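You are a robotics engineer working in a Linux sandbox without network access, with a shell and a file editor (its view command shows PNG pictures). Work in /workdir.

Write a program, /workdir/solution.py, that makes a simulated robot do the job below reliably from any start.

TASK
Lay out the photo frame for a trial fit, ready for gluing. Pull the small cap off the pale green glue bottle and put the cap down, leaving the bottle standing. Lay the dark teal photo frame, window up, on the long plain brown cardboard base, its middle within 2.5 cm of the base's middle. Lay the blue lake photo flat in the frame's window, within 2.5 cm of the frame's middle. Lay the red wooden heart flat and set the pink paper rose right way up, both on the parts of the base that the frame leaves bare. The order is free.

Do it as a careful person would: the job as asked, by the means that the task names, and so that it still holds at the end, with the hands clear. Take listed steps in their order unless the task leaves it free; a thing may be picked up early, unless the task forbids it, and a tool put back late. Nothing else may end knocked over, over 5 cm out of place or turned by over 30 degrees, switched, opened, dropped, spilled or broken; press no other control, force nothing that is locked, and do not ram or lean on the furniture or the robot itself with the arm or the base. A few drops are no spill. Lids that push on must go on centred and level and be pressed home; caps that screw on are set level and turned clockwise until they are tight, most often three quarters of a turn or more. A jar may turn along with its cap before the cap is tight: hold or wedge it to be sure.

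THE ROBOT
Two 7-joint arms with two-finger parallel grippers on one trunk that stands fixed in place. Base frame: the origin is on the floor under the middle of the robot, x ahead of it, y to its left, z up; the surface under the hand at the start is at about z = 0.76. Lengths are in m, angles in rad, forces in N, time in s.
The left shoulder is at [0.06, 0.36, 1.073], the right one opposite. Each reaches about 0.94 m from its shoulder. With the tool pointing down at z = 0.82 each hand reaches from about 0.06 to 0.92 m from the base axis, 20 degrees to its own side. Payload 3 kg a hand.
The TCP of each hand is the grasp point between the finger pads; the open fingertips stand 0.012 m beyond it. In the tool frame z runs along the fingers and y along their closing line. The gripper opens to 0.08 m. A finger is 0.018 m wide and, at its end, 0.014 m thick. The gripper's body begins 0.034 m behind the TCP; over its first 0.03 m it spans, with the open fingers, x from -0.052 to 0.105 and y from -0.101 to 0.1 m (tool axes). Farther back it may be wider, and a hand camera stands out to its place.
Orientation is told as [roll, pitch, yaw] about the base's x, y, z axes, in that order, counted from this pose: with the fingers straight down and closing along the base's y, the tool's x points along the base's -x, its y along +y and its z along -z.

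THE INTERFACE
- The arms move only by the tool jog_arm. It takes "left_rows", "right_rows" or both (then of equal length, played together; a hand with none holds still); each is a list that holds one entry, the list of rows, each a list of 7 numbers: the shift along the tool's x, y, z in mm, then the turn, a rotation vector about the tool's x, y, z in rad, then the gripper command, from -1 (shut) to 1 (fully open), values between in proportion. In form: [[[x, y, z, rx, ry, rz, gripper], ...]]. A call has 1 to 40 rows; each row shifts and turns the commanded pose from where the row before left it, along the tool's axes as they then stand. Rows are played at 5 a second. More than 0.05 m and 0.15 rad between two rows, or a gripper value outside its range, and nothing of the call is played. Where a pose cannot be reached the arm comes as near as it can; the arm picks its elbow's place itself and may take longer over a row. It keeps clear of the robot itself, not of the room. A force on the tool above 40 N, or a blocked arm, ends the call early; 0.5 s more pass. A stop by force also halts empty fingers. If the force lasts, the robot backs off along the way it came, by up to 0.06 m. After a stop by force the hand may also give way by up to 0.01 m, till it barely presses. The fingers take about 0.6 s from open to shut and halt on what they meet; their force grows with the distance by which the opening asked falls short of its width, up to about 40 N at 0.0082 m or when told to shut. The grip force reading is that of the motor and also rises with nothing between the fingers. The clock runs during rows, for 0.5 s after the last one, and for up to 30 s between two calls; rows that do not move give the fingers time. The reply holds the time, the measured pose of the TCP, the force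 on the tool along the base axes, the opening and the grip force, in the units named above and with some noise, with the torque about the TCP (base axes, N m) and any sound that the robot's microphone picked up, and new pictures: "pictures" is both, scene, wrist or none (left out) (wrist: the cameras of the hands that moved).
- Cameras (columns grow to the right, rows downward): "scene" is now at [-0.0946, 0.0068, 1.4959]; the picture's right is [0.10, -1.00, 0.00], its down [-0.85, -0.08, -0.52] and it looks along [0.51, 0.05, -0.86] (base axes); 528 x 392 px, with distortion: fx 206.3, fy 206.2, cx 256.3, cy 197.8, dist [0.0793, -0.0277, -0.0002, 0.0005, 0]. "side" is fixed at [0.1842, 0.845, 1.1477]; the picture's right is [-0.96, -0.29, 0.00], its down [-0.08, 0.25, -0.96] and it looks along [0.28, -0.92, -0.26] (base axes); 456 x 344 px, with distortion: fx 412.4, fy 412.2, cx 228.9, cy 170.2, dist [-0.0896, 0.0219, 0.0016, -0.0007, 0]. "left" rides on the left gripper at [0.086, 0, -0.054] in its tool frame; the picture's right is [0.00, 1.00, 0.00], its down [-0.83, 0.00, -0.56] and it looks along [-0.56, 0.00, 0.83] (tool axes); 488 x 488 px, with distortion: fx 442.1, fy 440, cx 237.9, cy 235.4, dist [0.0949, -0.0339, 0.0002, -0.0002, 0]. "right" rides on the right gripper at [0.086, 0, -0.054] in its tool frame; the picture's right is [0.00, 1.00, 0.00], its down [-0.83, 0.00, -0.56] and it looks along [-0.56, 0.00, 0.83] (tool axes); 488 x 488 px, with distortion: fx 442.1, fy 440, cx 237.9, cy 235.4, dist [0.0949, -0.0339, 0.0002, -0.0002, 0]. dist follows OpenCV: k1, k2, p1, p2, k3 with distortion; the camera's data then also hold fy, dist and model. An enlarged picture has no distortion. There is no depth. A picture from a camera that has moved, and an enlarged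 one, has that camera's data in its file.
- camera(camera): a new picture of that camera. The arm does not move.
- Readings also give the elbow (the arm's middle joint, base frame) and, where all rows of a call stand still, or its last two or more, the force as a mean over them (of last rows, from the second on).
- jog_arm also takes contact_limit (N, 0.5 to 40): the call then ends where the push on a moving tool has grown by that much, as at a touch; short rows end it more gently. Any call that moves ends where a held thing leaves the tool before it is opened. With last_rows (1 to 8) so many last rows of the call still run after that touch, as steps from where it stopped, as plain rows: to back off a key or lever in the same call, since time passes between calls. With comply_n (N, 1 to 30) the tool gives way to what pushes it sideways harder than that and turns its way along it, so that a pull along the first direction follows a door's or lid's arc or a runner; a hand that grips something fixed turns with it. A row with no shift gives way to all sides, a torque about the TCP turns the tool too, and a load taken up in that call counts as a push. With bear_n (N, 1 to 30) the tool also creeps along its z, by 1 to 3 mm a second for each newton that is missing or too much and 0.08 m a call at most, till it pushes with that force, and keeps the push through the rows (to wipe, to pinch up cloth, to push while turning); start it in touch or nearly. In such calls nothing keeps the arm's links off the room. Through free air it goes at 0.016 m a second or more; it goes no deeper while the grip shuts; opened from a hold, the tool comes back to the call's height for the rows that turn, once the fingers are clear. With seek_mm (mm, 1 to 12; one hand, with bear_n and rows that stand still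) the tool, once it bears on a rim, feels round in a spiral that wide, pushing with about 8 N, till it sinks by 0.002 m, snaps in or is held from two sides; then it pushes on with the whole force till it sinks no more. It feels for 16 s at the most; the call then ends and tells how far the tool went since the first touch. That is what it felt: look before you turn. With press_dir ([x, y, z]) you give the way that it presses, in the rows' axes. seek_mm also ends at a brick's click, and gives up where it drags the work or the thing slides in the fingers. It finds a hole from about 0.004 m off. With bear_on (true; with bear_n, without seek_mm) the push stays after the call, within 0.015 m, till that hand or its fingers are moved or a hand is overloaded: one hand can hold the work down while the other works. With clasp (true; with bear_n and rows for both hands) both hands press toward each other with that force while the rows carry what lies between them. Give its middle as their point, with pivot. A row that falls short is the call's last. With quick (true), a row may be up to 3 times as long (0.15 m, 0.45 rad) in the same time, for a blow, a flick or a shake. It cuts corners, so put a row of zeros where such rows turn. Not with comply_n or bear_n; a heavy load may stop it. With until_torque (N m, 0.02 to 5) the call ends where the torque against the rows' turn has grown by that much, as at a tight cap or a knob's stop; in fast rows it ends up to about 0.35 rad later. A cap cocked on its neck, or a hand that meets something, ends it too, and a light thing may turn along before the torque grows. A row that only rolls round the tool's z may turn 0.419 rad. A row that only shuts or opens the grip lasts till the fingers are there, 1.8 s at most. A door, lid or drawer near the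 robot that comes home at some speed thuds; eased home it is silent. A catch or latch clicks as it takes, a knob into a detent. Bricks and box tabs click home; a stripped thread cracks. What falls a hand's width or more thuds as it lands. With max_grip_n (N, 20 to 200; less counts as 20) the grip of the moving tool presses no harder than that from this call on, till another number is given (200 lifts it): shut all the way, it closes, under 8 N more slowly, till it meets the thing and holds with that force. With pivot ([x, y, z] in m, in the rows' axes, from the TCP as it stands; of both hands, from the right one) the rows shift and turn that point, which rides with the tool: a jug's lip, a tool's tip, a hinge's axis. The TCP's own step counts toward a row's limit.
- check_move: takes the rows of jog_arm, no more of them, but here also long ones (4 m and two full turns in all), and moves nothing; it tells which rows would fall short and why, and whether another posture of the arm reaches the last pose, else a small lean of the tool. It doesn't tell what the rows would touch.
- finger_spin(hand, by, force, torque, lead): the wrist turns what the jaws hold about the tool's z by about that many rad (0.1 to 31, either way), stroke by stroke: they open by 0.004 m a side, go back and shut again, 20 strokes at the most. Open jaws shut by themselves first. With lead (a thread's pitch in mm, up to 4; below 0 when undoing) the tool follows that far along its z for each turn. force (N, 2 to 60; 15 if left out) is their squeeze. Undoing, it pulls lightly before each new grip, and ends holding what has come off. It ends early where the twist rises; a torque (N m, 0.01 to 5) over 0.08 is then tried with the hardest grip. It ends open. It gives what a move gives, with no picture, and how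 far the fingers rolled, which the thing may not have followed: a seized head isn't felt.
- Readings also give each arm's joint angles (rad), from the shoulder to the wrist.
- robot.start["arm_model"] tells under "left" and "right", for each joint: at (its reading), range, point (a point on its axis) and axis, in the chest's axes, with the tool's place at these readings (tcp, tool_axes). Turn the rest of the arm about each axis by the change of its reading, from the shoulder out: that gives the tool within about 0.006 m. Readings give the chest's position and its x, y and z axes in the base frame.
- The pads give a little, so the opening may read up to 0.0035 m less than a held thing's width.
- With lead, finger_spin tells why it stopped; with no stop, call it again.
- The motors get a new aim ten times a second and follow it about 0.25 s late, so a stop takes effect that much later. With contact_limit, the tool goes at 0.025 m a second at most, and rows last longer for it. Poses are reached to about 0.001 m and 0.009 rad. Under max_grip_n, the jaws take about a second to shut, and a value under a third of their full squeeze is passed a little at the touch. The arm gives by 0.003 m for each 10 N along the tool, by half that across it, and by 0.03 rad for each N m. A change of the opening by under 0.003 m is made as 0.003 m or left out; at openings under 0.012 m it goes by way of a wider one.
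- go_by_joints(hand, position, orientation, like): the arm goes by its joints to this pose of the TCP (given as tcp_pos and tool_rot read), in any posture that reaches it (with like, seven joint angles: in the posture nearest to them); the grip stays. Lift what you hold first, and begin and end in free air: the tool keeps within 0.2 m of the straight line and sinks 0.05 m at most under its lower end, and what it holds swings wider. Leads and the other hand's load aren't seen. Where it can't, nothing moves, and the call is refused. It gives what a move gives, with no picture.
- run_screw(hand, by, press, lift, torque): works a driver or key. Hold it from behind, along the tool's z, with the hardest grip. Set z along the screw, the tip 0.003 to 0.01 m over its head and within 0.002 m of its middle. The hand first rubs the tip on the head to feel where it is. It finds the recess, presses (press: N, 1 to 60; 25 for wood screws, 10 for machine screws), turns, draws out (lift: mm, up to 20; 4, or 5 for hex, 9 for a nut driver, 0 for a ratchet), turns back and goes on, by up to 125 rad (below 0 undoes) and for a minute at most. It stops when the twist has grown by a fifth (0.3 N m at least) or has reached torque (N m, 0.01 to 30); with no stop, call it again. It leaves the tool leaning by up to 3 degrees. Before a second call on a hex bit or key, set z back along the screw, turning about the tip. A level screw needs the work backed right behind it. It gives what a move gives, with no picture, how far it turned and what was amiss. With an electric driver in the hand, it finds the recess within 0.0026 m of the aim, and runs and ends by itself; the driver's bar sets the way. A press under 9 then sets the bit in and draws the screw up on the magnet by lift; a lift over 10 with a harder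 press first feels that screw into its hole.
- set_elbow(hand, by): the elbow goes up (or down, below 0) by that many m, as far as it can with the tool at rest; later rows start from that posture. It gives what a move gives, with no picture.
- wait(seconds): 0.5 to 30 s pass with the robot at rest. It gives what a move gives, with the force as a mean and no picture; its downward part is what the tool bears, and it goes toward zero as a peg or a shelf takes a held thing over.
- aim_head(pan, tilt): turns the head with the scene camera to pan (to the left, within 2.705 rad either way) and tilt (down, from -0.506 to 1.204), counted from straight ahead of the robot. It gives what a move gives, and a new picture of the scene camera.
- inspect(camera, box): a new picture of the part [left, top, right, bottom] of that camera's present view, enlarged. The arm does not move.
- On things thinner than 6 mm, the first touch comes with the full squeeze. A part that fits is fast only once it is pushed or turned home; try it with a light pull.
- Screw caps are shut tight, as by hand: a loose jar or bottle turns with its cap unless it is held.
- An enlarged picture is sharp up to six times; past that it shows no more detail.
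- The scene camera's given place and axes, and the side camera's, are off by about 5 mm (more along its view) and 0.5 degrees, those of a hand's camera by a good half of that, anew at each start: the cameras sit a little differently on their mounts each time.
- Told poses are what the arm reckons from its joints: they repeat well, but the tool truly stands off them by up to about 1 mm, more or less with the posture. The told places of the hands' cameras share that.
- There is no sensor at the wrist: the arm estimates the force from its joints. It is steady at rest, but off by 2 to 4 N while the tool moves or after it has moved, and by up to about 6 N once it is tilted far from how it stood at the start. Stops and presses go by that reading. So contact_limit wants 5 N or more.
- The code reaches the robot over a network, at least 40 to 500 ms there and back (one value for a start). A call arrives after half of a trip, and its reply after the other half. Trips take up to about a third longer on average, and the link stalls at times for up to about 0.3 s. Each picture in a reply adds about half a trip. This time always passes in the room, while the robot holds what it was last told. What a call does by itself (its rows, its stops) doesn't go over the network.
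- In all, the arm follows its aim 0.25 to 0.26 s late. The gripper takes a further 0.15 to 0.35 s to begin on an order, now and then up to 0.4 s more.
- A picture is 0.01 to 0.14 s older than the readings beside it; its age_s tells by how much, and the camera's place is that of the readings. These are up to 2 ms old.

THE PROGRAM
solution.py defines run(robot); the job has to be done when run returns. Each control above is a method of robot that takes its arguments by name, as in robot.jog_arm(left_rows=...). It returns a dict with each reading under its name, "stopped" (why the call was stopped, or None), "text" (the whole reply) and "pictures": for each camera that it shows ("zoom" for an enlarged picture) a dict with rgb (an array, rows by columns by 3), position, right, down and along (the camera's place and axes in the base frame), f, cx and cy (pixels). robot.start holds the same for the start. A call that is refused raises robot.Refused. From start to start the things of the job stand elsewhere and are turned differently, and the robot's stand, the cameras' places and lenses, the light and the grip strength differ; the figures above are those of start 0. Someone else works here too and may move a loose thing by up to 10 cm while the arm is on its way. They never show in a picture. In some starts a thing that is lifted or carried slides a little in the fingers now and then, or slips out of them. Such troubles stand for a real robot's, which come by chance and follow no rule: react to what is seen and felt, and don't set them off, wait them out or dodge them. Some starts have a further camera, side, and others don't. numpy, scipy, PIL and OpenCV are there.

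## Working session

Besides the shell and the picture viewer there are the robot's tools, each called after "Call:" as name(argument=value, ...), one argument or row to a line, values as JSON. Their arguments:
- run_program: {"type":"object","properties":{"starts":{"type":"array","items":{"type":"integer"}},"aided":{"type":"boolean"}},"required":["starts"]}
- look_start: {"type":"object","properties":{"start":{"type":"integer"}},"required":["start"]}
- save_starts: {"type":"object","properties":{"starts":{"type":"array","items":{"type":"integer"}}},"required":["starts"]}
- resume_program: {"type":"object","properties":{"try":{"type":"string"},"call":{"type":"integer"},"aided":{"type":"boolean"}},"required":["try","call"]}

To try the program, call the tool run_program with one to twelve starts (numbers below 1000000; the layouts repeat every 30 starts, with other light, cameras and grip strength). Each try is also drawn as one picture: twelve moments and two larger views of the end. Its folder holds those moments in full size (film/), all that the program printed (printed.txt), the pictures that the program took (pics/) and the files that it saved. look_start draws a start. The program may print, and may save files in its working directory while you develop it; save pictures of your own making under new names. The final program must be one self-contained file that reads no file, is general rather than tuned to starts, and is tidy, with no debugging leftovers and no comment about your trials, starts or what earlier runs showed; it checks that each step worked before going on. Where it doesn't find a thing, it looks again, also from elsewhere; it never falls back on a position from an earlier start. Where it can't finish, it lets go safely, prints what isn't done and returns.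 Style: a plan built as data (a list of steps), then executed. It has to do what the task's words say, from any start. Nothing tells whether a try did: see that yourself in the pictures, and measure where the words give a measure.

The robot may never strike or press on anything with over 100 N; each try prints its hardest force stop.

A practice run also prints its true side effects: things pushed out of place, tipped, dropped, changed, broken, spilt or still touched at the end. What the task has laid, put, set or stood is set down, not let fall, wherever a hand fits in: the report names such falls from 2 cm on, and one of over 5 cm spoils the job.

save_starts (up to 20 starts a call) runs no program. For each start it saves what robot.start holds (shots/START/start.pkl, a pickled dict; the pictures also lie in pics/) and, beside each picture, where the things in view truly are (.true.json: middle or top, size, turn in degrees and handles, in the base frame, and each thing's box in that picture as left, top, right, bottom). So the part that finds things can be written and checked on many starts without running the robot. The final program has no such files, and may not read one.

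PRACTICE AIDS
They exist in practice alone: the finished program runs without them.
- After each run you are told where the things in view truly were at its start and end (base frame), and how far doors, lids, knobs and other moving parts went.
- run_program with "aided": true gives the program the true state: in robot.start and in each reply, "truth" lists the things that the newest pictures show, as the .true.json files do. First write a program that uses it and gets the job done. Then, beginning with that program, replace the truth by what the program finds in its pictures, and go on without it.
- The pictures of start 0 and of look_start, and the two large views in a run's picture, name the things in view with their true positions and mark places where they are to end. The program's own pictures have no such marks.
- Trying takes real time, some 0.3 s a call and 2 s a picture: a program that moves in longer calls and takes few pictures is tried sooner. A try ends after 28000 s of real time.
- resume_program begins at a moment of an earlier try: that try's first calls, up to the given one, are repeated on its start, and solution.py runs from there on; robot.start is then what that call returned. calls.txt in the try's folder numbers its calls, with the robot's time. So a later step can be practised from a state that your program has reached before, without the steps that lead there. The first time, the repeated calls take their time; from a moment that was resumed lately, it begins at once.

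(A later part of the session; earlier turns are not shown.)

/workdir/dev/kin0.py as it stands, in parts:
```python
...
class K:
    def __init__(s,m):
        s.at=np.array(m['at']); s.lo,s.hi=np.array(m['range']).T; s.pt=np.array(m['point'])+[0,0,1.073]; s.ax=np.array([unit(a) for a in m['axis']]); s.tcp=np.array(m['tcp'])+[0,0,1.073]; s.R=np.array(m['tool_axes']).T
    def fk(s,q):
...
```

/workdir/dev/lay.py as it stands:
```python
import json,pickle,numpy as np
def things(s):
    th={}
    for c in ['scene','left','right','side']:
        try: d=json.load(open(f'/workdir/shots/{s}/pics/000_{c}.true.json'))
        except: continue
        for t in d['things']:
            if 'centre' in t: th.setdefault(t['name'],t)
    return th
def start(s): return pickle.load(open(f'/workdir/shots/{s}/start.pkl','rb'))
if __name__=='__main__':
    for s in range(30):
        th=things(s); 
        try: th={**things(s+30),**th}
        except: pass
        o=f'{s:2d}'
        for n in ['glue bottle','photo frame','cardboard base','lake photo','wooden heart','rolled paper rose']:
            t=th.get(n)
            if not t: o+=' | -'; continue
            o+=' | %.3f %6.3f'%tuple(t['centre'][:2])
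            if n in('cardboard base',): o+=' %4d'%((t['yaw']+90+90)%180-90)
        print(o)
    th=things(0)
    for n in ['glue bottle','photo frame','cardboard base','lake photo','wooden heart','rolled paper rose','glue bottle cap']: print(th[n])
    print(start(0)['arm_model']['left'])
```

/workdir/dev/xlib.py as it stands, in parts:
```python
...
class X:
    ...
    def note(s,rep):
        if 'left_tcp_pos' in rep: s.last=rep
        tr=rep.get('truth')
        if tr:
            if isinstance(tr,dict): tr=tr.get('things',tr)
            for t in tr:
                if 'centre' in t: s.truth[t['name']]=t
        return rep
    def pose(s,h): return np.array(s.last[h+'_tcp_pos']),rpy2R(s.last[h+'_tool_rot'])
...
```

View /tmp/m.png

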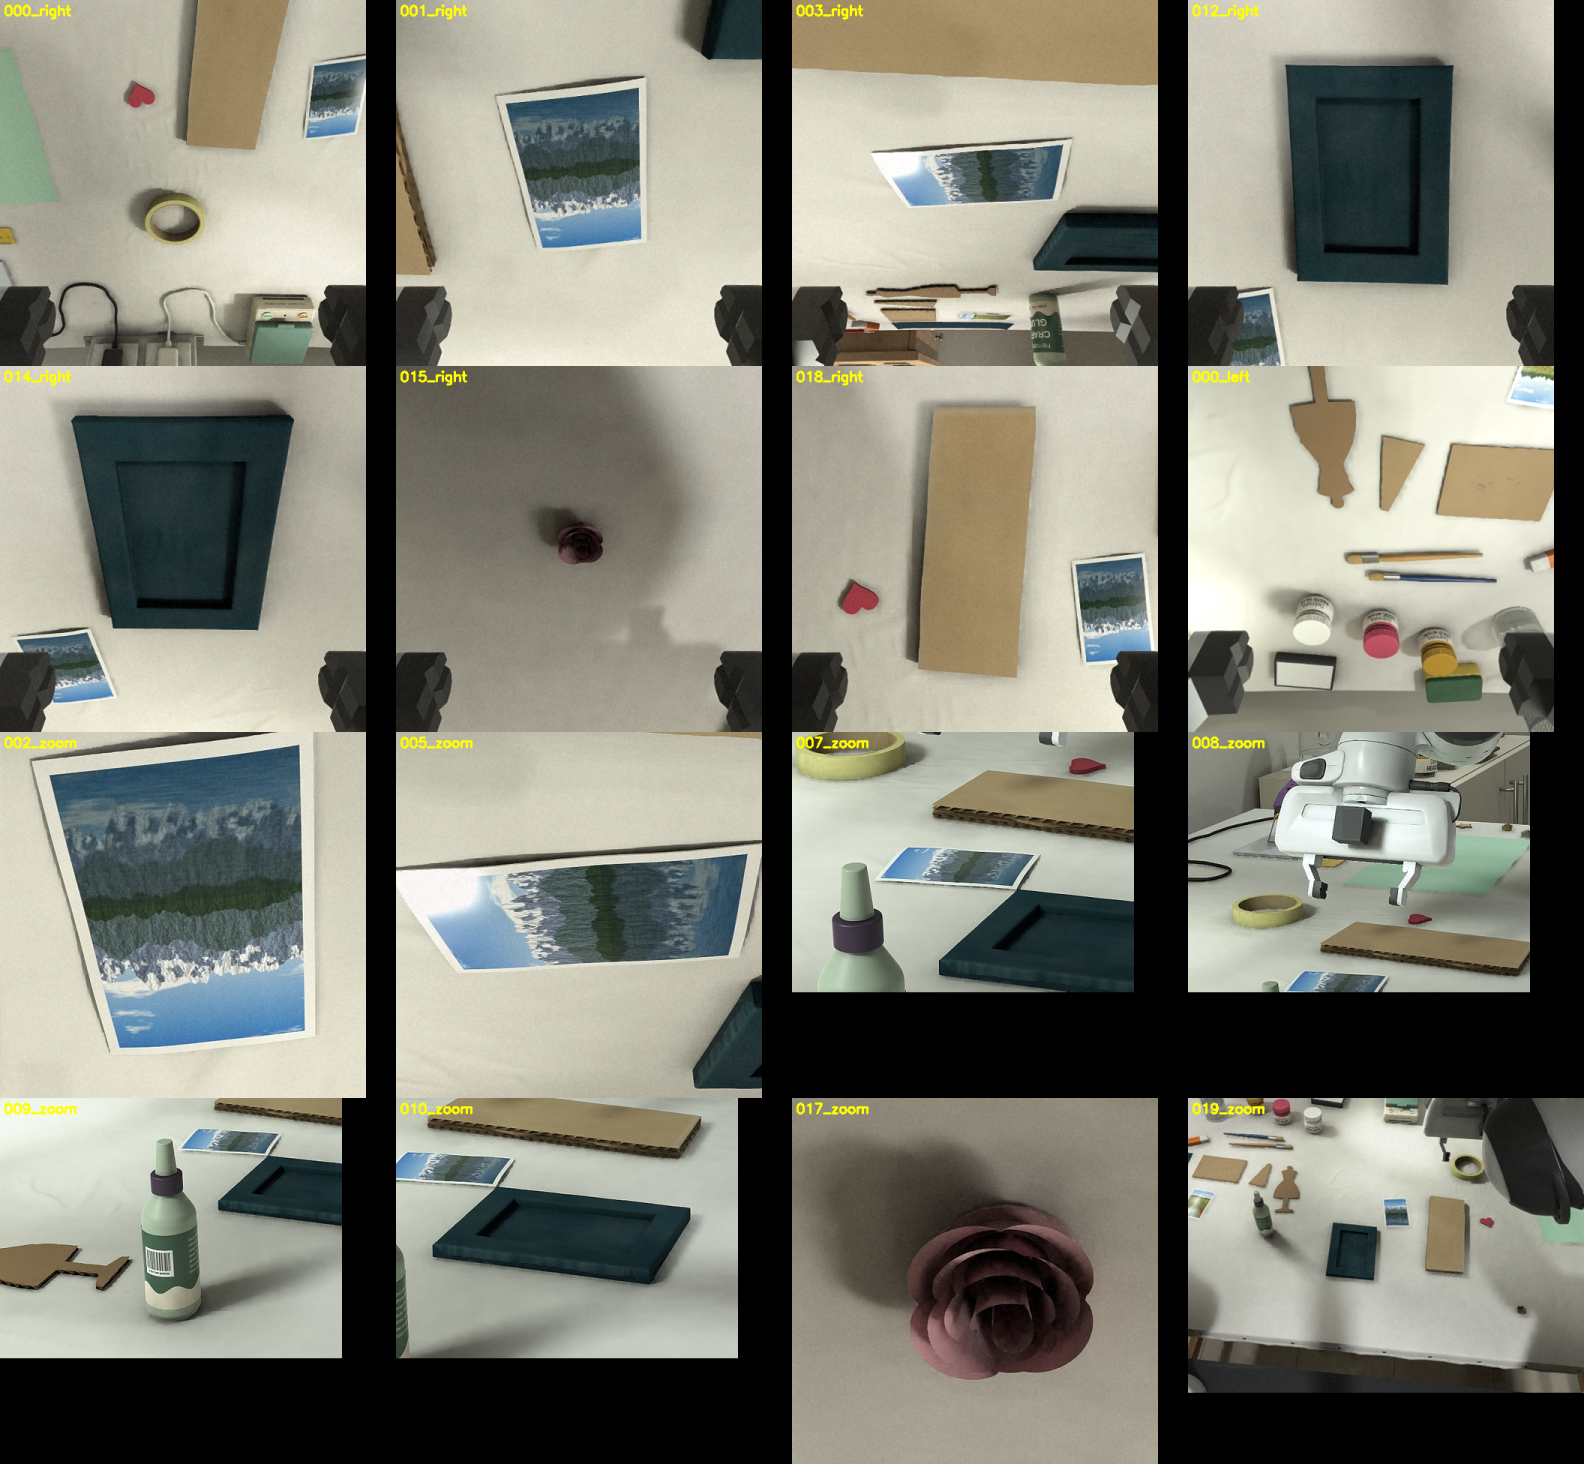

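```bash
mkdir -p /workdir/src; cd /workdir/src
cat > a_head.py <<'EOF'
"""Trial fit of a photo frame: uncap the glue, then lay heart, rose, frame and photo on the base.

The head camera finds the things and a hand camera measures each one just before it is taken.
Lengths are in metres, angles in radians, and places in the robot's base frame.
"""
from collections import namedtuple
from itertools import product

import cv2
import numpy as np
from scipy import ndimage, optimize
from scipy.spatial.transform import Rotation

DEG = np.pi / 180
UP = np.array([0.0, 0.0, 1.0])
TABLE = 0.76
TRAVEL_HEIGHT = 1.0

# Length, width and height of the things.
SIZE = {
    'base': (0.235, 0.088, 0.010),
    'frame': (0.154, 0.110, 0.010),
    'photo': (0.097, 0.064, 0.001),
    'heart': (0.029, 0.032, 0.004),
    'rose': (0.025, 0.025, 0.012),
    'bottle': (0.039, 0.039, 0.132),
    'cap': (0.015, 0.015, 0.023),
}
WINDOW = (0.111, 0.070)
WINDOW_FLOOR = 0.004
CAP_SEAT = 0.109

# The hand, in tool axes.
OPEN = 0.08
FINGERTIP = 0.012
FINGER_HALF_WIDTH = 0.009
FINGER_THICKNESS = 0.014
CAMERA_PLACE = np.array([0.086, 0.0, -0.054])
CAMERA_AXIS = np.array([-0.5625, 0.0, 0.8268])
TOOL_AT_REST = np.diag([-1.0, 1.0, -1.0])

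Pose = namedtuple('Pose', 'at axes')
Thing = namedtuple('Thing', 'at yaw')  # the middle of its underside, and the way its length points
Box = namedtuple('Box', 'at yaw length width top')


class Setback(Exception):
    """A try at a step did not work out; the step may be tried again."""


# ---------------------------------------------------------------- geometry

def turned(vector):
    return Rotation.from_rotvec(vector).as_matrix()


def flat(angle):
    return np.array([np.cos(angle), np.sin(angle), 0.0])


def bearing(vector):
    return np.arctan2(vector[1], vector[0])


def wrap(angle, period=2 * np.pi):
    return (angle + period / 2) % period - period / 2


def apart(a, b):
    return np.hypot(a[0] - b[0], a[1] - b[1])


def at_height(point, z):
    return np.array([point[0], point[1], z])


def tool(heading, dip=90 * DEG, roll=0.0):
    """Tool axes: fingers along heading, dipped below level; with no roll the camera is on top."""
    z = np.cos(dip) * flat(heading) - np.sin(dip) * UP
    x = np.sin(dip) * flat(heading) + np.cos(dip) * UP
    return np.column_stack([x, np.cross(z, x), z]) @ turned([0, 0, roll])


def shifted(pose, vector):
    return Pose(pose.at + vector, pose.axes)


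def raised(pose, z):
    return Pose(at_height(pose.at, max(z, pose.at[2])), pose.axes)


def backed(pose, distance):
    return shifted(pose, -distance * pose.axes[:, 2])


def carried(pose, start, end):
    """Where a hand that holds a thing at start has to be for the thing to be at end."""
    spin = turned((end.yaw - start.yaw) * UP)
    return Pose(end.at + spin @ (pose.at - start.at), spin @ pose.axes)


def to_world(thing, local):
    return thing.at + np.asarray(local) @ turned(thing.yaw * UP).T


def to_local(thing, points):
    return (np.asarray(points) - thing.at) @ turned(thing.yaw * UP)


def box_of(name, thing):
    length, width, height = SIZE[name]
    return Box(thing.at, thing.yaw, length, width, thing.at[2] + height)


def box_gap(box, points):
    """Signed distance of points from a box that reaches down to the floor."""
    local = to_local(box, points)
    out = np.stack([np.abs(local[..., 0]) - box.length / 2, np.abs(local[..., 1]) - box.width / 2,
                    np.asarray(points)[..., 2] - box.top])
    return np.linalg.norm(np.maximum(out, 0), axis=0) + np.minimum(out.max(0), 0)


def lattice(*axes):
    return np.array(list(product(*axes)), float)


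EOF
cat > b_arm.py <<'EOF'
# ---------------------------------------------------------------- arm model and choice of routes

# Points on the skin of the hand without its fingers: body, side block and camera.
HAND_SKIN = np.vstack([
    lattice([-0.022, 0.022], np.linspace(-0.1, 0.1, 11), [-0.037]),
    lattice([-0.032, 0.032], np.linspace(-0.102, 0.102, 9), [-0.07, -0.11]),
    lattice([-0.052], [-0.017, 0, 0.017], [-0.035, -0.07]),
    lattice([0.055, 0.083, 0.108], [-0.013, 0.013], [-0.05, -0.08])])
LINK_RADII = np.array([0.045, 0.05, 0.055, 0.06, 0.06, 0.06, 0.06, 0.06, 0.07])

Option = namedtuple('Option', 'poses cost note', defaults=(0.0, None))
Route = namedtuple('Route', 'poses note joints direct score')


class Arm:
    """Kinematics of one arm, for many postures at once."""

    def __init__(self, model, chest):
        self.rest = np.array(model['at'])
        self.low, self.high = np.array(model['range']).T
        self.points = np.array(model['point']) + chest
        self.axes = np.array(model['axis']) / np.linalg.norm(model['axis'], axis=1)[:, None]
        self.cross = [np.cross(np.eye(3), axis) for axis in self.axes]
        self.tcp = np.array(model['tcp']) + chest
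        self.tool_axes = np.array(model['tool_axes']).T
        self.shoulder = self.points[0]
        self.seeds = np.random.default_rng(0).uniform(
            [-1.6, -0.3, -1.6, 0.9, -2.6, 0.3, -3.3], [1.6, 1.2, 1.6, 2.4, 2.6, 2.4, 1.8], (14, 7))

    def forward(self, joints):
        """TCP, tool axes, joint points and joint axes of each posture."""
        spin, shift = np.tile(np.eye(3), (len(joints), 1, 1)), np.zeros((len(joints), 3))
        points, axes = [], []
        for angle, point, axis, cross in zip((joints - self.rest).T, self.points, self.axes, self.cross):
            points.append(spin @ point + shift)
            axes.append(spin @ axis)
            angle = angle[:, None, None]
            spin = spin @ (np.eye(3) + np.sin(angle) * cross + (1 - np.cos(angle)) * (cross @ cross))
            shift = points[-1] - spin @ point
        return spin @ self.tcp + shift, spin @ self.tool_axes, np.stack(points, 1), np.stack(axes, 1)

    def follow(self, joints, goal, centring=0.0):
        """One least-motion step toward the goal poses; also gives the miss before the step."""
        at, axes, points, spins = self.forward(joints)
        turn = Rotation.from_matrix(goal.axes @ axes.transpose(0, 2, 1)).as_rotvec()
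        miss = np.hstack([goal.at - at, 0.3 * turn])
        rates = np.concatenate([np.cross(spins, at[:, None] - points), 0.3 * spins], 2)
        drift = -centring * ((2 * joints - self.high - self.low) / (self.high - self.low)) ** 3
        wanted = miss - np.einsum('nj,njk->nk', drift, rates)
        square = rates.transpose(0, 2, 1) @ rates + 1e-5 * np.eye(6)
        step = drift + (rates @ np.linalg.solve(square, wanted[..., None]))[..., 0]
        step /= np.maximum(1, np.abs(step).max(1, keepdims=True) / 0.4)
        return np.clip(joints + step, self.low, self.high), np.linalg.norm(miss, axis=1)

    def links(self, joints):
        """Middles of balls of LINK_RADII that cover wrist, forearm and elbow."""
        at, axes, points, spins = self.forward(joints)
        elbow, wrist, sideways = points[:, 3], points[:, 4], 0.065 * spins[:, 5]
        behind = [at - back * axes[:, :, 2] for back in (0.125, 0.165, 0.215)]
        forearm = [wrist + part * (elbow - wrist) for part in (0.3, 0.6, 1.0)]
        return np.stack([*behind, wrist - sideways / 2, wrist, wrist + sideways, *forearm], 1)

    def ease(self, joints, room):
        """How well each posture keeps off joint stops, full stretch and the room: 0 badly, 1 well."""
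        stops = np.minimum(joints - self.low, self.high - joints).min(1)
        links = self.links(joints)
        gap = np.minimum(room.gap(links), room.robot_gap(links)) - LINK_RADII
        return np.min([stops / 0.3, (joints[:, 3] - 0.5) / 0.3, gap.min(1) / 0.02], axis=0)

    def swing_ease(self, starts, ends, room):
        """The ease of going from posture to posture by the joints."""
        least = np.ones(len(ends))
        for part in np.linspace(0.1, 0.9, 9):
            joints = starts + part * (ends - starts)
            at, axes = self.forward(joints)[:2]
            least = np.min([least, self.ease(joints, room), (room.hand_gap(Pose(at, axes)) - 0.02) / 0.03], axis=0)
        return least

    def track(self, joints, path, room):
        """Follows straight moves between poses as the controller does; gives the end and the least ease."""
        least = np.ones(len(joints))
        for start, end in zip(path, path[1:]):
            turn = Rotation.from_matrix(start.axes.transpose(0, 2, 1) @ end.axes).as_rotvec()
            count = int(1 + max(np.abs(end.at - start.at).max() / 0.04, np.abs(turn).max() / 0.2))
            for part in np.arange(1, count + 1) / count:
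                goal = Pose(start.at + part * (end.at - start.at), start.axes @ turned(part * turn))
                for _ in range(3):
                    joints, miss = self.follow(joints, goal)
                least = np.min([least, self.ease(joints, room), room.hand_gap(goal) / 0.008,
                                2 - miss / 0.001], axis=0)
        return joints, least

    def choose(self, now, options, room, swing=True):
        """The best of some routes of equal length, begun by a straight move or a swing of the joints."""
        def spread(rows):
            return [Pose(np.array([options[i].poses[k].at for i in rows]),
                         np.array([options[i].poses[k].axes for i in rows]))
                    for k in range(len(options[0].poses))]

        rows = np.arange(len(options))
        here = np.tile(now, (len(rows), 1))
        joints, ease = self.track(here, [Pose(*self.forward(here)[:2]), spread(rows)[0]], room)
        if swing:
            tried = np.repeat(rows, len(self.seeds))
            postures, first = np.tile(self.seeds, (len(rows), 1)), spread(tried)[0]
            for count in range(45):
                postures, miss = self.follow(postures, first, centring=0.25 * (count < 38))
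            fit = np.minimum(self.ease(postures, room), 2 - miss / 0.0005)
            tried, postures, fit = tried[fit > 0], postures[fit > 0], fit[fit > 0]
            if len(tried):
                fit = np.minimum(fit, self.swing_ease(now, postures, room))
                rows, joints, ease = np.r_[rows, tried], np.r_[joints, postures], np.r_[ease, fit]
        direct = np.arange(len(rows)) < len(options)
        rows, joints, direct, ease = (values[ease > 0] for values in (rows, joints, direct, ease))
        if len(rows):
            ease = np.minimum(ease, self.track(joints, spread(rows), room)[1])
        if not np.any(ease > 0):
            raise Setback('no clear way for the arm')
        score = (ease - np.array([options[i].cost for i in rows]) - 0.15 * ~direct
                 - 0.02 * np.abs(joints - now).sum(1))
        best = np.argmax(np.where(ease > 0, score, -np.inf))
        return Route(options[rows[best]].poses, options[rows[best]].note, joints[best], direct[best], ease[best])


class Room:
    """What an arm has to keep clear of: furniture, things, the head on its mast and the other arm."""

    PLATFORM = Box(np.array([-0.14, 0.0, 0.0]), 0.0, 0.6, 0.96, 0.74)
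    MAST = Box(np.array([-0.13, 0.0, 0.0]), 0.0, 0.16, 0.16, 1.6)

    def __init__(self, edge, boxes, balls, radii):
        self.boxes = [self.PLATFORM, self.MAST, Box(np.array([edge + 1, 0, 0]), 0.0, 2.0, 3.0, TABLE), *boxes]
        self.balls, self.radii = balls, radii

    def gap(self, points):
        return np.min([box_gap(box, points) for box in self.boxes], axis=0)

    def robot_gap(self, points):
        square = (points ** 2).sum(-1)[..., None] + (self.balls ** 2).sum(-1) - 2 * points @ self.balls.T
        return (np.sqrt(np.maximum(square, 0)) - self.radii).min(-1)

    def hand_gap(self, poses):
        skin = poses.at[:, None] + HAND_SKIN @ poses.axes.transpose(0, 2, 1)
        return np.minimum(self.gap(skin), self.robot_gap(skin)).min(1)


EOF
cat > ../dev/plan0.py <<'EOF'
import sys,time
sys.path.insert(0,'/workdir/dev')
exec(open('/workdir/src/a_head.py').read()+open('/workdir/src/b_arm.py').read())
import lay
np.set_printoptions(precision=2,suppress=True,linewidth=170)
NAMES={'bottle':'glue bottle','frame':'photo frame','base':'cardboard base','photo':'lake photo','heart':'wooden heart','rose':'rolled paper rose'}
def balls(arm,q):
    at,ax=arm.forward(q[None])[:2]
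    return np.vstack([arm.links(q[None])[0],at+HAND_SKIN@ax[0].T]),np.r_[LINK_RADII,np.full(len(HAND_SKIN),0.005)]
def end(arm,r,room):
    return arm.track(r.joints[None],[Pose(p.at[None],p.axes[None]) for p in r.poses],room)[0][0]
def scoop_pose(far,heading,slope,dip,roll,depth,width):
    L=0.097; d=flat(heading)
    near=far-d*L*np.cos(slope)+UP*L*np.sin(slope)
    A=tool(heading,dip); tip=near+depth*A[:,2]
    return Pose(tip+A[:,0]*width/2-0.012*A[:,2],tool(heading,dip,roll))
for s in map(int,sys.argv[1:]) if len(sys.argv)>1 else range(30):
    st=lay.start(s); th=lay.things(s)
    T={k:Thing(at_height(th[n]['centre'],TABLE),(th[n].get('yaw',-83)+90)*DEG) for k,n in NAMES.items()}
    edge=T['photo'].at[0]-0.38
    L,R=(Arm(st['arm_model'][h],np.array(st['chest position'])) for h in('left','right'))
    qL,qR=(np.array(st[h+'_joint angles']) for h in('left','right'))
    t0=time.time(); out=f'{s:2d}'
    try:
        b=T['bottle'].at; spot=np.array([0.48,0.29,TABLE])
        room=Room(edge,[box_of(k,T[k]) for k in T if k!='bottle'],*balls(R,qR))
        O=[]
        for dh,H in product(np.arange(-45,46,15)*DEG,np.array([-90,-105])*DEG):
            h=bearing(b-L.shoulder)+dh; g=Pose(b+UP*0.069,tool(h,6*DEG)); pre=backed(g,0.09)
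            e=carried(g,Thing(b,h),Thing(spot,H))
            O.append(Option([raised(pre,1.0),pre,g,shifted(g,0.02*UP),shifted(e,0.02*UP),e],0.1*abs(dh),(round(dh/DEG),round(H/DEG))))
        r=L.choose(qL,O,room); qL=end(L,r,room); out+=f' bottle {r.note} {r.direct:d} {r.score:.2f} q5={r.joints[4]:.1f}>{qL[4]:.1f}'
        H=r.note[1]*DEG
        T['bottle']=Thing(spot,H)
        room=Room(edge,[box_of(k,T[k]) for k in T if k!='bottle'],*balls(L,qL))
        O=[]
        for dip,dh in product((55,65),(0,-15,-30)):
            g=Pose(spot+UP*0.126,tool(H+np.pi+dh*DEG,dip*DEG)); pre=backed(g,0.06)
            O.append(Option([raised(pre,1.0),pre,g,shifted(g,0.03*UP),shifted(g,[-0.0,-0.08,0.03]),shifted(g,[0,-0.08,-0.109])],0.01*abs(dh),(dip,dh)))
        r=R.choose(qR,O,room); qR=end(R,r,room); out+=f' | cap {r.note} {r.direct:d} {r.score:.2f}'
        qR=np.array(st['right_joint angles'])
        base=T['base']; T['frame']=Thing(base.at+0.01*UP,base.yaw+np.pi/2)
        T['heart']=Thing(to_world(base,[0.088,0,0.01]),0);T['rose']=Thing(to_world(base,[-0.088,0,0.01]),0)
        room=Room(edge,[box_of(k,T[k]) for k in T],*balls(L,qL))
        O=[]
        for roll,k in product((90,-90),(0,1)):
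            far=np.array([edge+0.067,T['photo'].at[1]+0.05,TABLE]); h=wrap(T['frame'].yaw+k*np.pi)
            a=scoop_pose(far,0,0,49*DEG,roll*DEG,0.017,0.08); c=scoop_pose(far,0,14*DEG,40*DEG,roll*DEG,0.017,0.08)
            f2=T['frame'].at+flat(h)*0.0495+0.0045*UP
            e=scoop_pose(f2,h,40*DEG,38*DEG,roll*DEG,0.014,0); z=scoop_pose(f2,h,10*DEG,62*DEG,roll*DEG,0.0,0.08)
            pre=backed(a,0.07)
            O.append(Option([raised(pre,1.0),pre,a,c,shifted(c,[0.04,0,0.045]),shifted(e,0.03*UP),e,z,shifted(z,0.08*UP)],0,(roll,round(h/DEG))))
        r=R.choose(qR,O,room); out+=f' | photo {r.note} {r.direct:d} {r.score:.2f} {r.joints}'
    except Setback as e: out+=' FAIL'
    print(out,f'{time.time()-t0:.1f}s')
EOF
cd ../dev; OMP_NUM_THREADS=1 python3 plan0.py
```

```text
 0 bottle (-45, -90) 1 0.72 q5=1.6>1.3 | cap (55, 0) 0 1.00 | photo (90, -89) 0 0.60 [ 0.88 -0.55  0.63  2.82 -0.58  0.78  0.31] 0.8s
 1 bottle (-30, -90) 1 1.00 q5=2.2>1.3 | cap (55, 0) 0 1.00 | photo (90, -3) 0 0.42 [-0.48  0.87  2.12  2.72 -1.33  1.63  0.8 ] 0.9s
 2 bottle (-30, -90) 1 1.00 q5=2.1>1.3 | cap (55, 0) 0 1.00 | photo (90, 12) 0 0.37 [-0.68  0.55  1.91  2.51 -1.44  1.19  0.52] 0.8s
 3 bottle (-30, -90) 1 1.00 q5=2.2>1.3 | cap (55, 0) 0 1.00 | photo (90, -180) 0 0.74 [ 1.16 -0.45 -0.2   2.81 -1.21  0.71  0.34] 0.9s
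 4 bottle (-30, -90) 1 1.00 q5=2.2>1.3 | cap (65, 0) 0 1.00 FAIL 0.8s
 5 bottle (-30, -90) 1 1.00 q5=2.2>1.3 | cap (55, 0) 0 1.00 | photo (90, -71) 1 1.00 [ 0.31 -0.27  0.59  2.63 -1.01  0.48  0.21] 0.7s
 6 bottle (-30, -90) 1 1.00 q5=2.2>1.3 | cap (55, 0) 0 1.00 | photo (90, 0) 0 1.00 [ 0.11 -0.32  0.79  2.65 -0.91  0.42  0.15] 0.8s
 7 bottle (-30, -90) 1 1.00 q5=2.2>1.3 | cap (55, 0) 0 1.00 | photo (90, -74) 1 1.00 [ 0.4  -0.25  0.5   2.63 -1.05  0.5   0.24] 0.9s
 8 bottle (-30, -90) 1 1.00 q5=2.2>1.3 | cap (65, 0) 0 1.00 | photo (90, -99) 1 1.00 [ 0.61 -0.36  0.75  2.65 -0.73  0.72  0.33] 1.0s
 9 bottle (-30, -90) 1 1.00 q5=2.2>1.3 | cap (55, 0) 0 1.00 | photo (90, 0) 1 1.00 [ 0.33 -0.41  0.7   2.73 -0.82  0.48  0.17] 1.0s
10 bottle (-30, -90) 1 1.00 q5=2.2>1.3 | cap (55, 0) 0 1.00 | photo (90, -180) 0 0.74 [ 1.16 -0.45 -0.2   2.81 -1.21  0.71  0.34] 0.8s
11 bottle (-30, -90) 1 1.00 q5=2.1>1.3 | cap (55, 0) 0 1.00 | photo (90, -180) 0 0.97 [ 1.19 -0.37 -0.    2.74 -1.05  0.78  0.4 ] 0.8s
12 bottle (-30, -90) 1 1.00 q5=2.1>1.3 | cap (55, 0) 0 1.00 | photo (90, -180) 0 0.74 [ 1.16 -0.45 -0.2   2.81 -1.21  0.71  0.34] 0.8s
13 bottle (-45, -90) 1 1.00 q5=1.8>1.3 | cap (55, 0) 0 1.00 | photo (90, -109) 1 1.00 [ 0.56 -0.38  0.8   2.65 -0.69  0.7   0.3 ] 0.8s
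14 bottle (-30, -90) 1 1.00 q5=2.2>1.3 | cap (55, 0) 0 1.00 | photo (90, -96) 0 0.97 [ 1.19 -0.37 -0.    2.74 -1.05  0.78  0.4 ] 0.7s
15 bottle (-30, -90) 1 1.00 q5=2.1>1.2 | cap (65, 0) 0 1.00 | photo (90, 0) 0 1.00 [ 0.11 -0.32  0.79  2.65 -0.91  0.42  0.15] 0.9s
16 bottle (-30, -90) 1 1.00 q5=2.2>1.3 | cap (55, 0) 0 1.00 | photo (90, 0) 1 1.00 [ 0.36 -0.4   0.67  2.72 -0.84  0.49  0.18] 0.9s
17 bottle (-30, -90) 1 0.95 q5=2.0>1.2 | cap (55, 0) 0 1.00 | photo (90, -75) 1 1.00 [ 0.4  -0.38  0.63  2.72 -0.87  0.51  0.2 ] 1.0s
18 bottle (-30, -90) 1 1.00 q5=2.2>1.2 | cap (55, 0) 0 1.00 | photo (90, 0) 0 0.92 [-1.08  0.81  2.03  2.71 -1.61  1.22  0.38] 0.9s
19 bottle (-30, -90) 1 1.00 q5=2.2>1.2 | cap (55, 0) 0 1.00 | photo (90, 0) 0 0.99 [ 0.39 -0.39  0.64  2.72 -0.86  0.5   0.19] 0.8s
20 bottle (-30, -90) 1 1.00 q5=2.1>1.3 | cap (65, 0) 0 1.00 | photo (90, 0) 1 1.00 [ 0.25 -0.14  0.74  2.49 -1.03  0.59  0.27] 0.8s
21 bottle (-30, -90) 1 1.00 q5=2.2>1.3 | cap (55, 0) 0 1.00 | photo (90, -102) 1 1.00 [ 0.51 -0.24  0.4   2.62 -1.08  0.53  0.25] 0.8s
22 bottle (-30, -90) 1 1.00 q5=2.2>1.3 | cap (55, 0) 0 1.00 FAIL 0.9s
23 bottle (-30, -90) 1 1.00 q5=2.2>1.3 | cap (55, 0) 0 1.00 | photo (90, 0) 1 0.60 [ 0.51 -0.24  0.99  2.49 -0.71  0.86  0.42] 0.9s
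24 bottle (-30, -90) 1 1.00 q5=2.2>1.3 | cap (55, 0) 0 1.00 | photo (90, -87) 0 0.46 [-0.77  1.03  2.2   2.86 -1.42  1.63  0.66] 1.0s
25 bottle (-30, -90) 1 1.00 q5=2.2>1.3 | cap (55, 0) 0 1.00 | photo (90, 0) 1 0.85 [ 0.54 -0.47  0.65  2.78 -0.74  0.57  0.2 ] 0.9s
26 bottle (-30, -90) 1 1.00 q5=2.2>1.3 | cap (55, 0) 0 1.00 | photo (90, -82) 0 0.60 [ 0.88 -0.55  0.63  2.82 -0.58  0.78  0.31] 0.8s
27 bottle (-30, -90) 1 1.00 q5=2.2>1.3 | cap (55, 0) 0 1.00 FAIL 0.8s
28 bottle (-30, -90) 1 1.00 q5=2.2>1.4 | cap (55, 0) 0 1.00 | photo (90, 0) 0 1.00 [ 0.28 -0.25  0.82  2.57 -0.89  0.59  0.26] 0.9s
29 bottle (-30, -90) 1 1.00 q5=2.2>1.3 | cap (55, 0) 0 1.00 | photo (90, 0) 1 0.60 [ 0.73 -0.18  0.78  2.48 -0.79  0.9   0.47] 0.8s
```

```bash
cd /workdir/dev; cat > plan1.py <<'EOF'
src=open('plan0.py').read()
src=src.replace("        r=R.choose(qR,O,room); out+=f' | photo","""        for o in O:
            P=[Pose(np.tile(p.at,(14,1)),np.tile(p.axes,(14,1,1))) for p in o.poses]
            q=R.seeds.copy()
            for c in range(45): q,m=R.follow(q,P[0],0.25*(c<38))
            E=[R.ease(q,room)]; q0=q.copy()
            Q=[]
            for a,b in zip(P,P[1:]):
                q,e=R.track(q,[a,b],room); E.append(e); Q.append(q)
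            E=np.array(E).T; print(o.note)
            for i in np.argsort(-E.min(1))[:3]: print('  ',E[i],q0[i],Q[5][i])
        r=R.choose(qR,O,room); out+=f' | photo""")
exec(src)
EOF
OMP_NUM_THREADS=1 python3 plan1.py 27 22 2
```

```text
(90, 14)
   [ 1.82  1.    1.    1.    1.    0.   -8.14 -4.57  0.  ] [ 0.17 -0.15  0.82  2.49 -1.02  0.57  0.26] [-0.34  0.64  0.53  1.99 -2.86  0.33  1.01]
   [  1.81   1.     1.     1.     1.     0.08  -1.12 -13.8   -6.81] [ 0.1  -0.16  0.88  2.49 -1.    0.56  0.25] [-0.38  0.65  0.57  2.   -2.86  0.33  0.96]
   [  1.81   1.     1.     1.     1.     0.11   0.   -17.81  -9.54] [ 0.09 -0.16  0.89  2.5  -0.99  0.56  0.25] [-0.39  0.66  0.58  2.   -2.86  0.34  0.95]
(90, -166)
   [   1.81    1.      1.      1.      1.   -101.89  -82.1   -62.1     1.  ] [ 0.1  -0.16  0.88  2.49 -1.    0.56  0.25] [ 0.15  1.22  0.31  0.72 -0.3   2.14  1.62]
   [   1.81    1.      1.      1.      1.   -101.89  -82.22  -62.13    1.  ] [ 0.09 -0.16  0.89  2.5  -0.99  0.56  0.25] [ 0.15  1.23  0.32  0.71 -0.3   2.14  1.62]
   [   1.82    1.      1.      1.      1.   -101.93  -81.69  -62.01    1.  ] [ 0.17 -0.15  0.82  2.49 -1.02  0.57  0.26] [ 0.17  1.22  0.27  0.72 -0.26  2.13  1.6 ]
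(-90, 14)
   [ 0.   -0.2   0.41 -1.26 -0.41  0.64  0.87  1.    1.  ] [-1.15 -0.47  2.25  1.97  2.62 -0.58  0.02] [-1.69 -1.2   1.99  2.11  2.6   0.66 -0.06]
   [-2.05 -2.01 -3.78 -3.17 -3.87 -4.25 -3.96  0.12  0.4 ] [-0.46 -1.28  1.54  2.48  1.14  0.67  1.92] [-1.49 -1.73  1.83  2.18  2.66  0.92  0.43]
   [-2.05 -2.01 -3.78 -3.17 -3.87 -4.25 -3.96  0.12  0.4 ] [-0.46 -1.28  1.54  2.48  1.14  0.67  1.92] [-1.49 -1.73  1.83  2.18  2.66  0.92  0.43]
(-90, -166)
   [   1.97    1.      1.      1.      1.   -102.43  -84.85  -62.94    1.  ] [-0.69  0.51  1.8   2.45 -1.47  1.09 -2.69] [ 0.07  1.26  0.54  0.7  -0.47  2.18 -1.45]
   [   1.97    1.      1.      1.      1.   -102.56  -85.29  -63.07    1.  ] [-0.67  0.55  1.79  2.45 -1.49  1.13 -2.69] [ 0.06  1.27  0.58  0.69 -0.5   2.19 -1.44]
   [   1.84    1.      1.      1.      1.   -103.1   -80.77  -62.4     1.  ] [ 0.47 -0.11  0.52  2.49 -1.07  0.61 -2.85] [ 0.24  1.2   0.07  0.74 -0.12  2.11 -1.63]
27 bottle (-30, -90) 1 1.00 q5=2.2>1.3 | cap (55, 0) 0 1.00 FAIL 1.3s
(90, -142)
   [  1.43   1.     1.     1.     1.   -68.97 -62.4  -43.76   1.  ] [ 1.14 -0.22 -0.21  2.61 -1.21  0.64  0.33] [ 0.44  1.29 -0.39  0.67 -0.03  2.03  0.99]
   [   1.4     1.      1.      1.      1.    -68.42  -63.15 -123.59 -255.99] [ 0.75 -0.22  0.17  2.62 -1.13  0.57  0.29] [ 0.36  1.27 -0.16  0.66 -0.23  2.04  1.07]
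   [   1.33    1.      1.      1.      1.    -68.35  -66.68 -123.68 -256.78] [ 0.24 -0.29  0.66  2.64 -0.98  0.46  0.19] [ 0.22  1.27  0.26  0.62 -0.58  2.11  1.19]
(90, 38)
   [-0.51 -2.27 -2.99 -4.11 -3.61 -6.52 -3.16 -6.67  0.09] [ 2.76  1.08 -1.63  2.63  1.02  0.48 -1.22] [ 1.34  1.73 -1.38  2.17  2.72  1.49 -3.15]
   [  1.52   1.     1.     1.     1.   -31.52  -7.07   0.07 -35.45] [-0.91  0.65  1.95  2.58 -1.54  1.16  0.43] [-0.84  1.1   0.91  1.69 -2.86 -0.12  0.15]
   [  1.3    1.     1.     1.     1.   -65.26  -8.74   0.07 -35.38] [ 0.11 -0.32  0.79  2.65 -0.91  0.42  0.15] [-0.84  1.1   0.91  1.69 -2.86 -0.12  0.15]
(-90, -142)
   [  1.44   1.     1.     1.     1.   -69.03 -62.29 -44.09   1.  ] [ 1.24 -0.23 -0.31  2.6  -1.23  0.66 -2.81] [ 0.46  1.29 -0.44  0.67  0.01  2.02 -2.17]
   [   1.39    1.      1.      1.      1.    -68.27  -63.54 -123.62 -254.53] [ 0.64 -0.23  0.27  2.62 -1.11  0.55 -2.87] [ 0.33  1.26 -0.08  0.65 -0.29  2.05 -2.05]
   [   1.39    1.      1.      1.      1.    -68.27  -63.53 -123.62 -254.55] [ 0.65 -0.23  0.27  2.62 -1.11  0.55 -2.87] [ 0.33  1.26 -0.08  0.65 -0.29  2.05 -2.05]
(-90, 38)
   [ 0.   -1.07 -0.4  -2.39 -1.51 -0.56  1.    1.    1.  ] [-0.96 -0.39  2.06  2.16  2.54 -0.57  0.09] [-1.92 -1.31  1.89  2.13  2.47  1.28 -0.29]
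   [-1.18 -1.77 -3.69 -3.18 -3.78 -7.05 -3.18 -6.67  0.09] [-0.4  -1.24  1.51  2.61  1.18  0.61  1.83] [-1.8  -1.73  1.76  2.17  2.72  1.49 -0.01]
   [-1.18 -1.77 -3.69 -3.17 -3.78 -7.06 -3.18 -6.67  0.09] [-0.4  -1.24  1.51  2.61  1.18  0.61  1.83] [-1.8  -1.73  1.76  2.17  2.72  1.49 -0.01]
22 bottle (-30, -90) 1 1.00 q5=2.2>1.3 | cap (55, 0) 0 1.00 FAIL 1.3s
(90, 12)
   [1.76 1.   1.   1.   1.   0.52 0.37 0.39 1.  ] [-0.68  0.55  1.91  2.51 -1.44  1.19  0.52] [-0.57  0.62  0.78  2.22 -2.75  0.5   0.83]
   [ 1.53  1.    1.    1.    1.    0.37  0.24 -4.96  1.  ] [ 0.16 -0.29  0.93  2.58 -0.83  0.55  0.22] [-0.44  0.56  0.67  2.21 -2.79  0.47  0.95]
   [  1.55   1.     1.     1.     1.     0.24   0.13 -16.07  -2.93] [ 0.24 -0.26  0.85  2.57 -0.88  0.58  0.25] [-0.32  0.52  0.56  2.2  -2.82  0.45  1.05]
(90, -168)
   [  1.76   1.     1.     1.     1.   -25.88 -25.08   0.7    0.72] [-0.68  0.55  1.91  2.51 -1.44  1.19  0.52] [ 0.08  1.32  0.52  0.63 -0.36  2.16  1.78]
   [  1.53   1.     1.     1.     1.   -26.01 -23.54   0.86   0.87] [ 0.16 -0.29  0.93  2.58 -0.83  0.55  0.22] [ 0.1   1.29  0.43  0.66 -0.28  2.14  1.76]
   [  1.55   1.     1.     1.     1.   -26.44 -22.37   0.99   1.  ] [ 0.24 -0.26  0.85  2.57 -0.88  0.58  0.25] [ 0.12  1.27  0.34  0.69 -0.22  2.12  1.74]
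(-90, 12)
   [-1.33 -2.51 -2.47 -2.21 -2.31 -7.64 -5.03  0.15  0.48] [-0.3  -1.34  1.51  2.54  1.1   0.74  2.02] [-1.3  -1.73  1.88  2.32  2.67  0.87  0.51]
   [-1.33 -2.51 -2.48 -2.21 -2.31 -7.65 -5.03  0.15  0.48] [-0.3  -1.34  1.51  2.54  1.1   0.74  2.02] [-1.3  -1.73  1.88  2.32  2.67  0.87  0.51]
   [-1.33 -2.51 -2.48 -2.21 -2.31 -7.66 -5.04  0.15  0.48] [-0.3  -1.34  1.51  2.54  1.1   0.74  2.02] [-1.3  -1.73  1.88  2.32  2.67  0.87  0.51]
(-90, -168)
   [  1.76   1.     1.     1.     1.   -25.97 -25.8    0.97   1.  ] [-0.64  0.62  1.88  2.51 -1.47  1.25 -2.61] [ 0.06  1.33  0.57  0.62 -0.4   2.17 -1.35]
   [  1.77   1.     1.     1.     1.   -26.05 -26.33   0.97   1.  ] [-0.63  0.65  1.87  2.51 -1.49  1.28 -2.61] [ 0.06  1.34  0.6   0.61 -0.43  2.18 -1.34]
   [  0.    -0.73  -2.31  -2.82  -2.8  -26.56 -27.2    0.9    1.  ] [ 2.86  0.62 -1.86  2.65 -0.17  0.38 -3.39] [ 0.51  1.37 -0.77  0.61  0.65  2.22 -1.73]
 2 bottle (-30, -90) 1 1.00 q5=2.1>1.3 | cap (55, 0) 0 1.00 | photo (90, 12) 0 0.37 [-0.68  0.55  1.91  2.51 -1.44  1.19  0.52] 1.2s
```

```bash
cd /workdir/dev; cat > plan2.py <<'EOF'
import sys
src=open('plan0.py').read().split("for s in map")[0]
exec(src)
st=lay.start(0)
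L,R=(Arm(st['arm_model'][h],np.array(st['chest position'])) for h in('left','right'))
qL,qR=(np.array(st[h+'_joint angles']) for h in('left','right'))
for edge,bx,by in ((0.42,0.72,-0.26),(0.42,0.70,-0.17),(0.32,0.6,-0.2),(0.22,0.5,-0.29),(0.22,0.48,-0.11),(0.42,0.8,-0.2)):
  print('base',bx,by)
  room=Room(edge,[],*balls(L,qL))
  for dip,via in ((38,0),(38,1),(46,0),(46,1),(54,0),(60,0)):
    out=f'  dip {dip} via {via}:'
    for hd in range(-90,90,15):
        O=[]
        for roll,k in product((90,-90),(0,1)):
            far=np.array([edge+0.067,0,TABLE]); h=wrap(hd*DEG+k*np.pi)
            a=scoop_pose(far,0,0,49*DEG,roll*DEG,0.017,0.08); c=scoop_pose(far,0,14*DEG,40*DEG,roll*DEG,0.017,0.08)
            f2=np.array([bx,by,0.77])+flat(h)*0.0495+0.0045*UP
            e=scoop_pose(f2,h,(dip+2)*DEG,dip*DEG,roll*DEG,0.014,0); z=scoop_pose(f2,h,10*DEG,62*DEG,roll*DEG,0.0,0.08)
            v=scoop_pose(f2+0.03*UP,h,80*DEG,80*DEG,roll*DEG,0.014,0) if via else shifted(e,0.03*UP)
            pre=backed(a,0.07)
            O.append(Option([raised(pre,1.0),pre,a,c,shifted(c,[0.04,0,0.045]),v,shifted(e,0.03*UP),e,z,shifted(z,0.08*UP)],0,(roll,round(h/DEG))))
        try: r=R.choose(qR,O,room); out+=f' {r.note[1]:4d}:{r.score:.1f}'
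        except Setback: out+=f' {hd:4d}:---'
    print(out)
EOF
OMP_NUM_THREADS=1 python3 plan2.py
```

```text
base 0.72 -0.26
  dip 38 via 0:  -90:1.0  -75:1.0  -60:1.0  -45:1.0  -30:1.0  -15:1.0    0:1.0   15:---   30:---   45:---   60:--- -105:1.0
  dip 38 via 1:  -90:1.0  -75:1.0  -60:1.0  -45:1.0  -30:1.0  -15:1.0    0:---   15:---   30:0.1   45:1.0   60:1.0 -105:1.0
  dip 46 via 0:  -90:1.0  -75:1.0  -60:1.0  -45:1.0  -30:1.0  -15:1.0    0:1.0   15:---   30:---   45:--- -120:1.0 -105:1.0
  dip 46 via 1:  -90:1.0  -75:1.0  -60:1.0  -45:1.0  -30:1.0  -15:0.9    0:---   15:0.3   30:0.8   45:1.0 -120:1.0 -105:1.0
  dip 54 via 0:  -90:1.0  -75:1.0  -60:1.0  -45:1.0  -30:1.0  -15:1.0    0:1.0   15:1.0 -150:0.7 -135:1.0 -120:1.0 -105:1.0
  dip 60 via 0:  -90:1.0  -75:1.0  -60:1.0  -45:1.0  -30:1.0  -15:1.0    0:1.0   15:1.0 -150:1.0 -135:1.0 -120:1.0 -105:1.0
base 0.7 -0.17
  dip 38 via 0:  -90:1.0  -75:1.0  -60:1.0  -45:1.0  -30:1.0  -15:1.0    0:1.0   15:---   30:---   45:---   60:--- -105:0.6
  dip 38 via 1:  -90:1.0  -75:1.0  -60:1.0  -45:1.0  -30:1.0  -15:1.0    0:0.9   15:---   30:---   45:0.6   60:1.0 -105:0.7
  dip 46 via 0:  -90:1.0  -75:1.0  -60:1.0  -45:1.0  -30:1.0  -15:1.0    0:1.0   15:1.0   30:0.0   45:---   60:--- -105:1.0
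  dip 46 via 1:  -90:1.0  -75:1.0  -60:1.0  -45:1.0  -30:1.0  -15:1.0    0:0.5   15:---   30:0.5   45:1.0   60:1.0 -105:1.0
  dip 54 via 0:  -90:1.0  -75:1.0  -60:1.0  -45:1.0  -30:1.0  -15:1.0    0:1.0   15:1.0   30:0.4 -135:1.0 -120:1.0 -105:1.0
  dip 60 via 0:  -90:1.0  -75:1.0  -60:1.0  -45:1.0  -30:1.0  -15:1.0    0:1.0   15:1.0   30:1.0 -135:1.0 -120:1.0 -105:1.0
base 0.6 -0.2
  dip 38 via 0:  -90:1.0  -75:1.0  -60:1.0  -45:1.0  -30:1.0  -15:1.0 -180:1.0 -165:1.0 -150:1.0 -135:1.0 -120:1.0 -105:1.0
  dip 38 via 1:  -90:1.0  -75:1.0  -60:1.0  -45:1.0  -30:1.0  -15:1.0 -180:1.0 -165:1.0 -150:1.0 -135:1.0 -120:1.0 -105:1.0
  dip 46 via 0:  -90:1.0  -75:1.0  -60:1.0  -45:1.0  -30:1.0  -15:1.0 -180:1.0 -165:1.0 -150:1.0 -135:1.0 -120:1.0 -105:1.0
  dip 46 via 1:  -90:1.0  -75:1.0  -60:1.0  -45:1.0  -30:1.0  -15:1.0 -180:1.0 -165:1.0 -150:1.0 -135:1.0 -120:1.0 -105:1.0
  dip 54 via 0:  -90:1.0  -75:1.0  -60:1.0  -45:1.0  -30:1.0  -15:1.0    0:1.0 -165:1.0 -150:1.0 -135:1.0 -120:1.0 -105:1.0
  dip 60 via 0:  -90:1.0  -75:1.0  -60:1.0  -45:1.0  -30:1.0  -15:1.0    0:1.0 -165:1.0 -150:1.0 -135:1.0 -120:1.0 -105:1.0
base 0.5 -0.29
  dip 38 via 0:  -90:0.6  -75:0.6  -60:0.6  -45:0.6  -30:0.6  -15:0.6 -180:0.6 -165:0.6 -150:0.6 -135:0.6 -120:0.6 -105:0.6
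  dip 38 via 1:  -90:0.6  -75:0.6  -60:0.6  -45:0.6  -30:0.6  -15:0.6 -180:0.6 -165:0.6 -150:0.6 -135:0.6 -120:0.6 -105:0.6
  dip 46 via 0:  -90:0.6  -75:0.6  -60:0.6  -45:0.6  -30:0.6  -15:0.6 -180:0.6 -165:0.6 -150:0.6 -135:0.6 -120:0.6 -105:0.6
  dip 46 via 1:  -90:0.6  -75:0.6  -60:0.6  -45:0.6  -30:0.6  -15:0.6 -180:0.6 -165:0.6 -150:0.6 -135:0.6 -120:0.6 -105:0.6
  dip 54 via 0:  -90:0.6  -75:0.6  -60:0.6  -45:0.6  -30:0.6  -15:0.6 -180:0.6 -165:0.6 -150:0.6 -135:0.6 -120:0.6 -105:0.6
  dip 60 via 0:  -90:0.6  -75:0.6  -60:0.6  -45:0.6  -30:0.6  -15:0.6 -180:0.6 -165:0.6 -150:0.6 -135:0.6 -120:0.6 -105:0.6
base 0.48 -0.11
  dip 38 via 0:  -90:0.6  -75:0.6  -60:0.6  -45:0.6  -30:0.6  -15:0.6    0:0.6   15:0.6 -150:0.6 -135:0.6 -120:0.6 -105:0.6
  dip 38 via 1:  -90:0.6  -75:0.6  -60:0.6  -45:0.6  -30:0.6  -15:0.6 -180:0.6 -165:0.6 -150:0.6 -135:0.6 -120:0.6 -105:0.6
  dip 46 via 0:  -90:0.6  -75:0.6  -60:0.6  -45:0.6  -30:0.6  -15:0.6    0:0.6   15:0.6 -150:0.6 -135:0.6 -120:0.6 -105:0.6
  dip 46 via 1:  -90:0.6  -75:0.6  -60:0.6  -45:0.6  -30:0.6  -15:0.6 -180:0.6 -165:0.6 -150:0.6 -135:0.6 -120:0.6 -105:0.6
  dip 54 via 0:  -90:0.6  -75:0.6  -60:0.6  -45:0.6  -30:0.6  -15:0.6    0:0.6   15:0.6 -150:0.6 -135:0.6 -120:0.6 -105:0.6
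  dip 60 via 0:  -90:0.6  -75:0.6  -60:0.6  -45:0.6  -30:0.6  -15:0.6    0:0.6   15:0.6 -150:0.6 -135:0.6 -120:0.6 -105:0.6
base 0.8 -0.2
  dip 38 via 0:  -90:---  -75:1.0  -60:1.0  -45:1.0  -30:1.0  -15:1.0    0:1.0   15:---   30:---   45:---   60:---   75:---
  dip 38 via 1:  -90:---  -75:1.0  -60:1.0  -45:1.0  -30:1.0  -15:1.0    0:---   15:---   30:0.6   45:1.0   60:0.9   75:---
  dip 46 via 0:  -90:---  -75:1.0  -60:1.0  -45:1.0  -30:1.0  -15:1.0    0:1.0   15:0.9   30:---   45:---   60:---   75:---
  dip 46 via 1:  -90:---  -75:1.0  -60:1.0  -45:1.0  -30:1.0  -15:1.0    0:---   15:---   30:1.0   45:1.0   60:1.0   75:---
  dip 54 via 0:  -90:0.6  -75:1.0  -60:1.0  -45:1.0  -30:1.0  -15:1.0    0:1.0   15:1.0   30:1.0   45:---   60:---   75:---
  dip 60 via 0:  -90:1.0  -75:1.0  -60:1.0  -45:1.0  -30:1.0  -15:1.0    0:1.0   15:1.0   30:1.0   45:1.0   60:---   75:---
```

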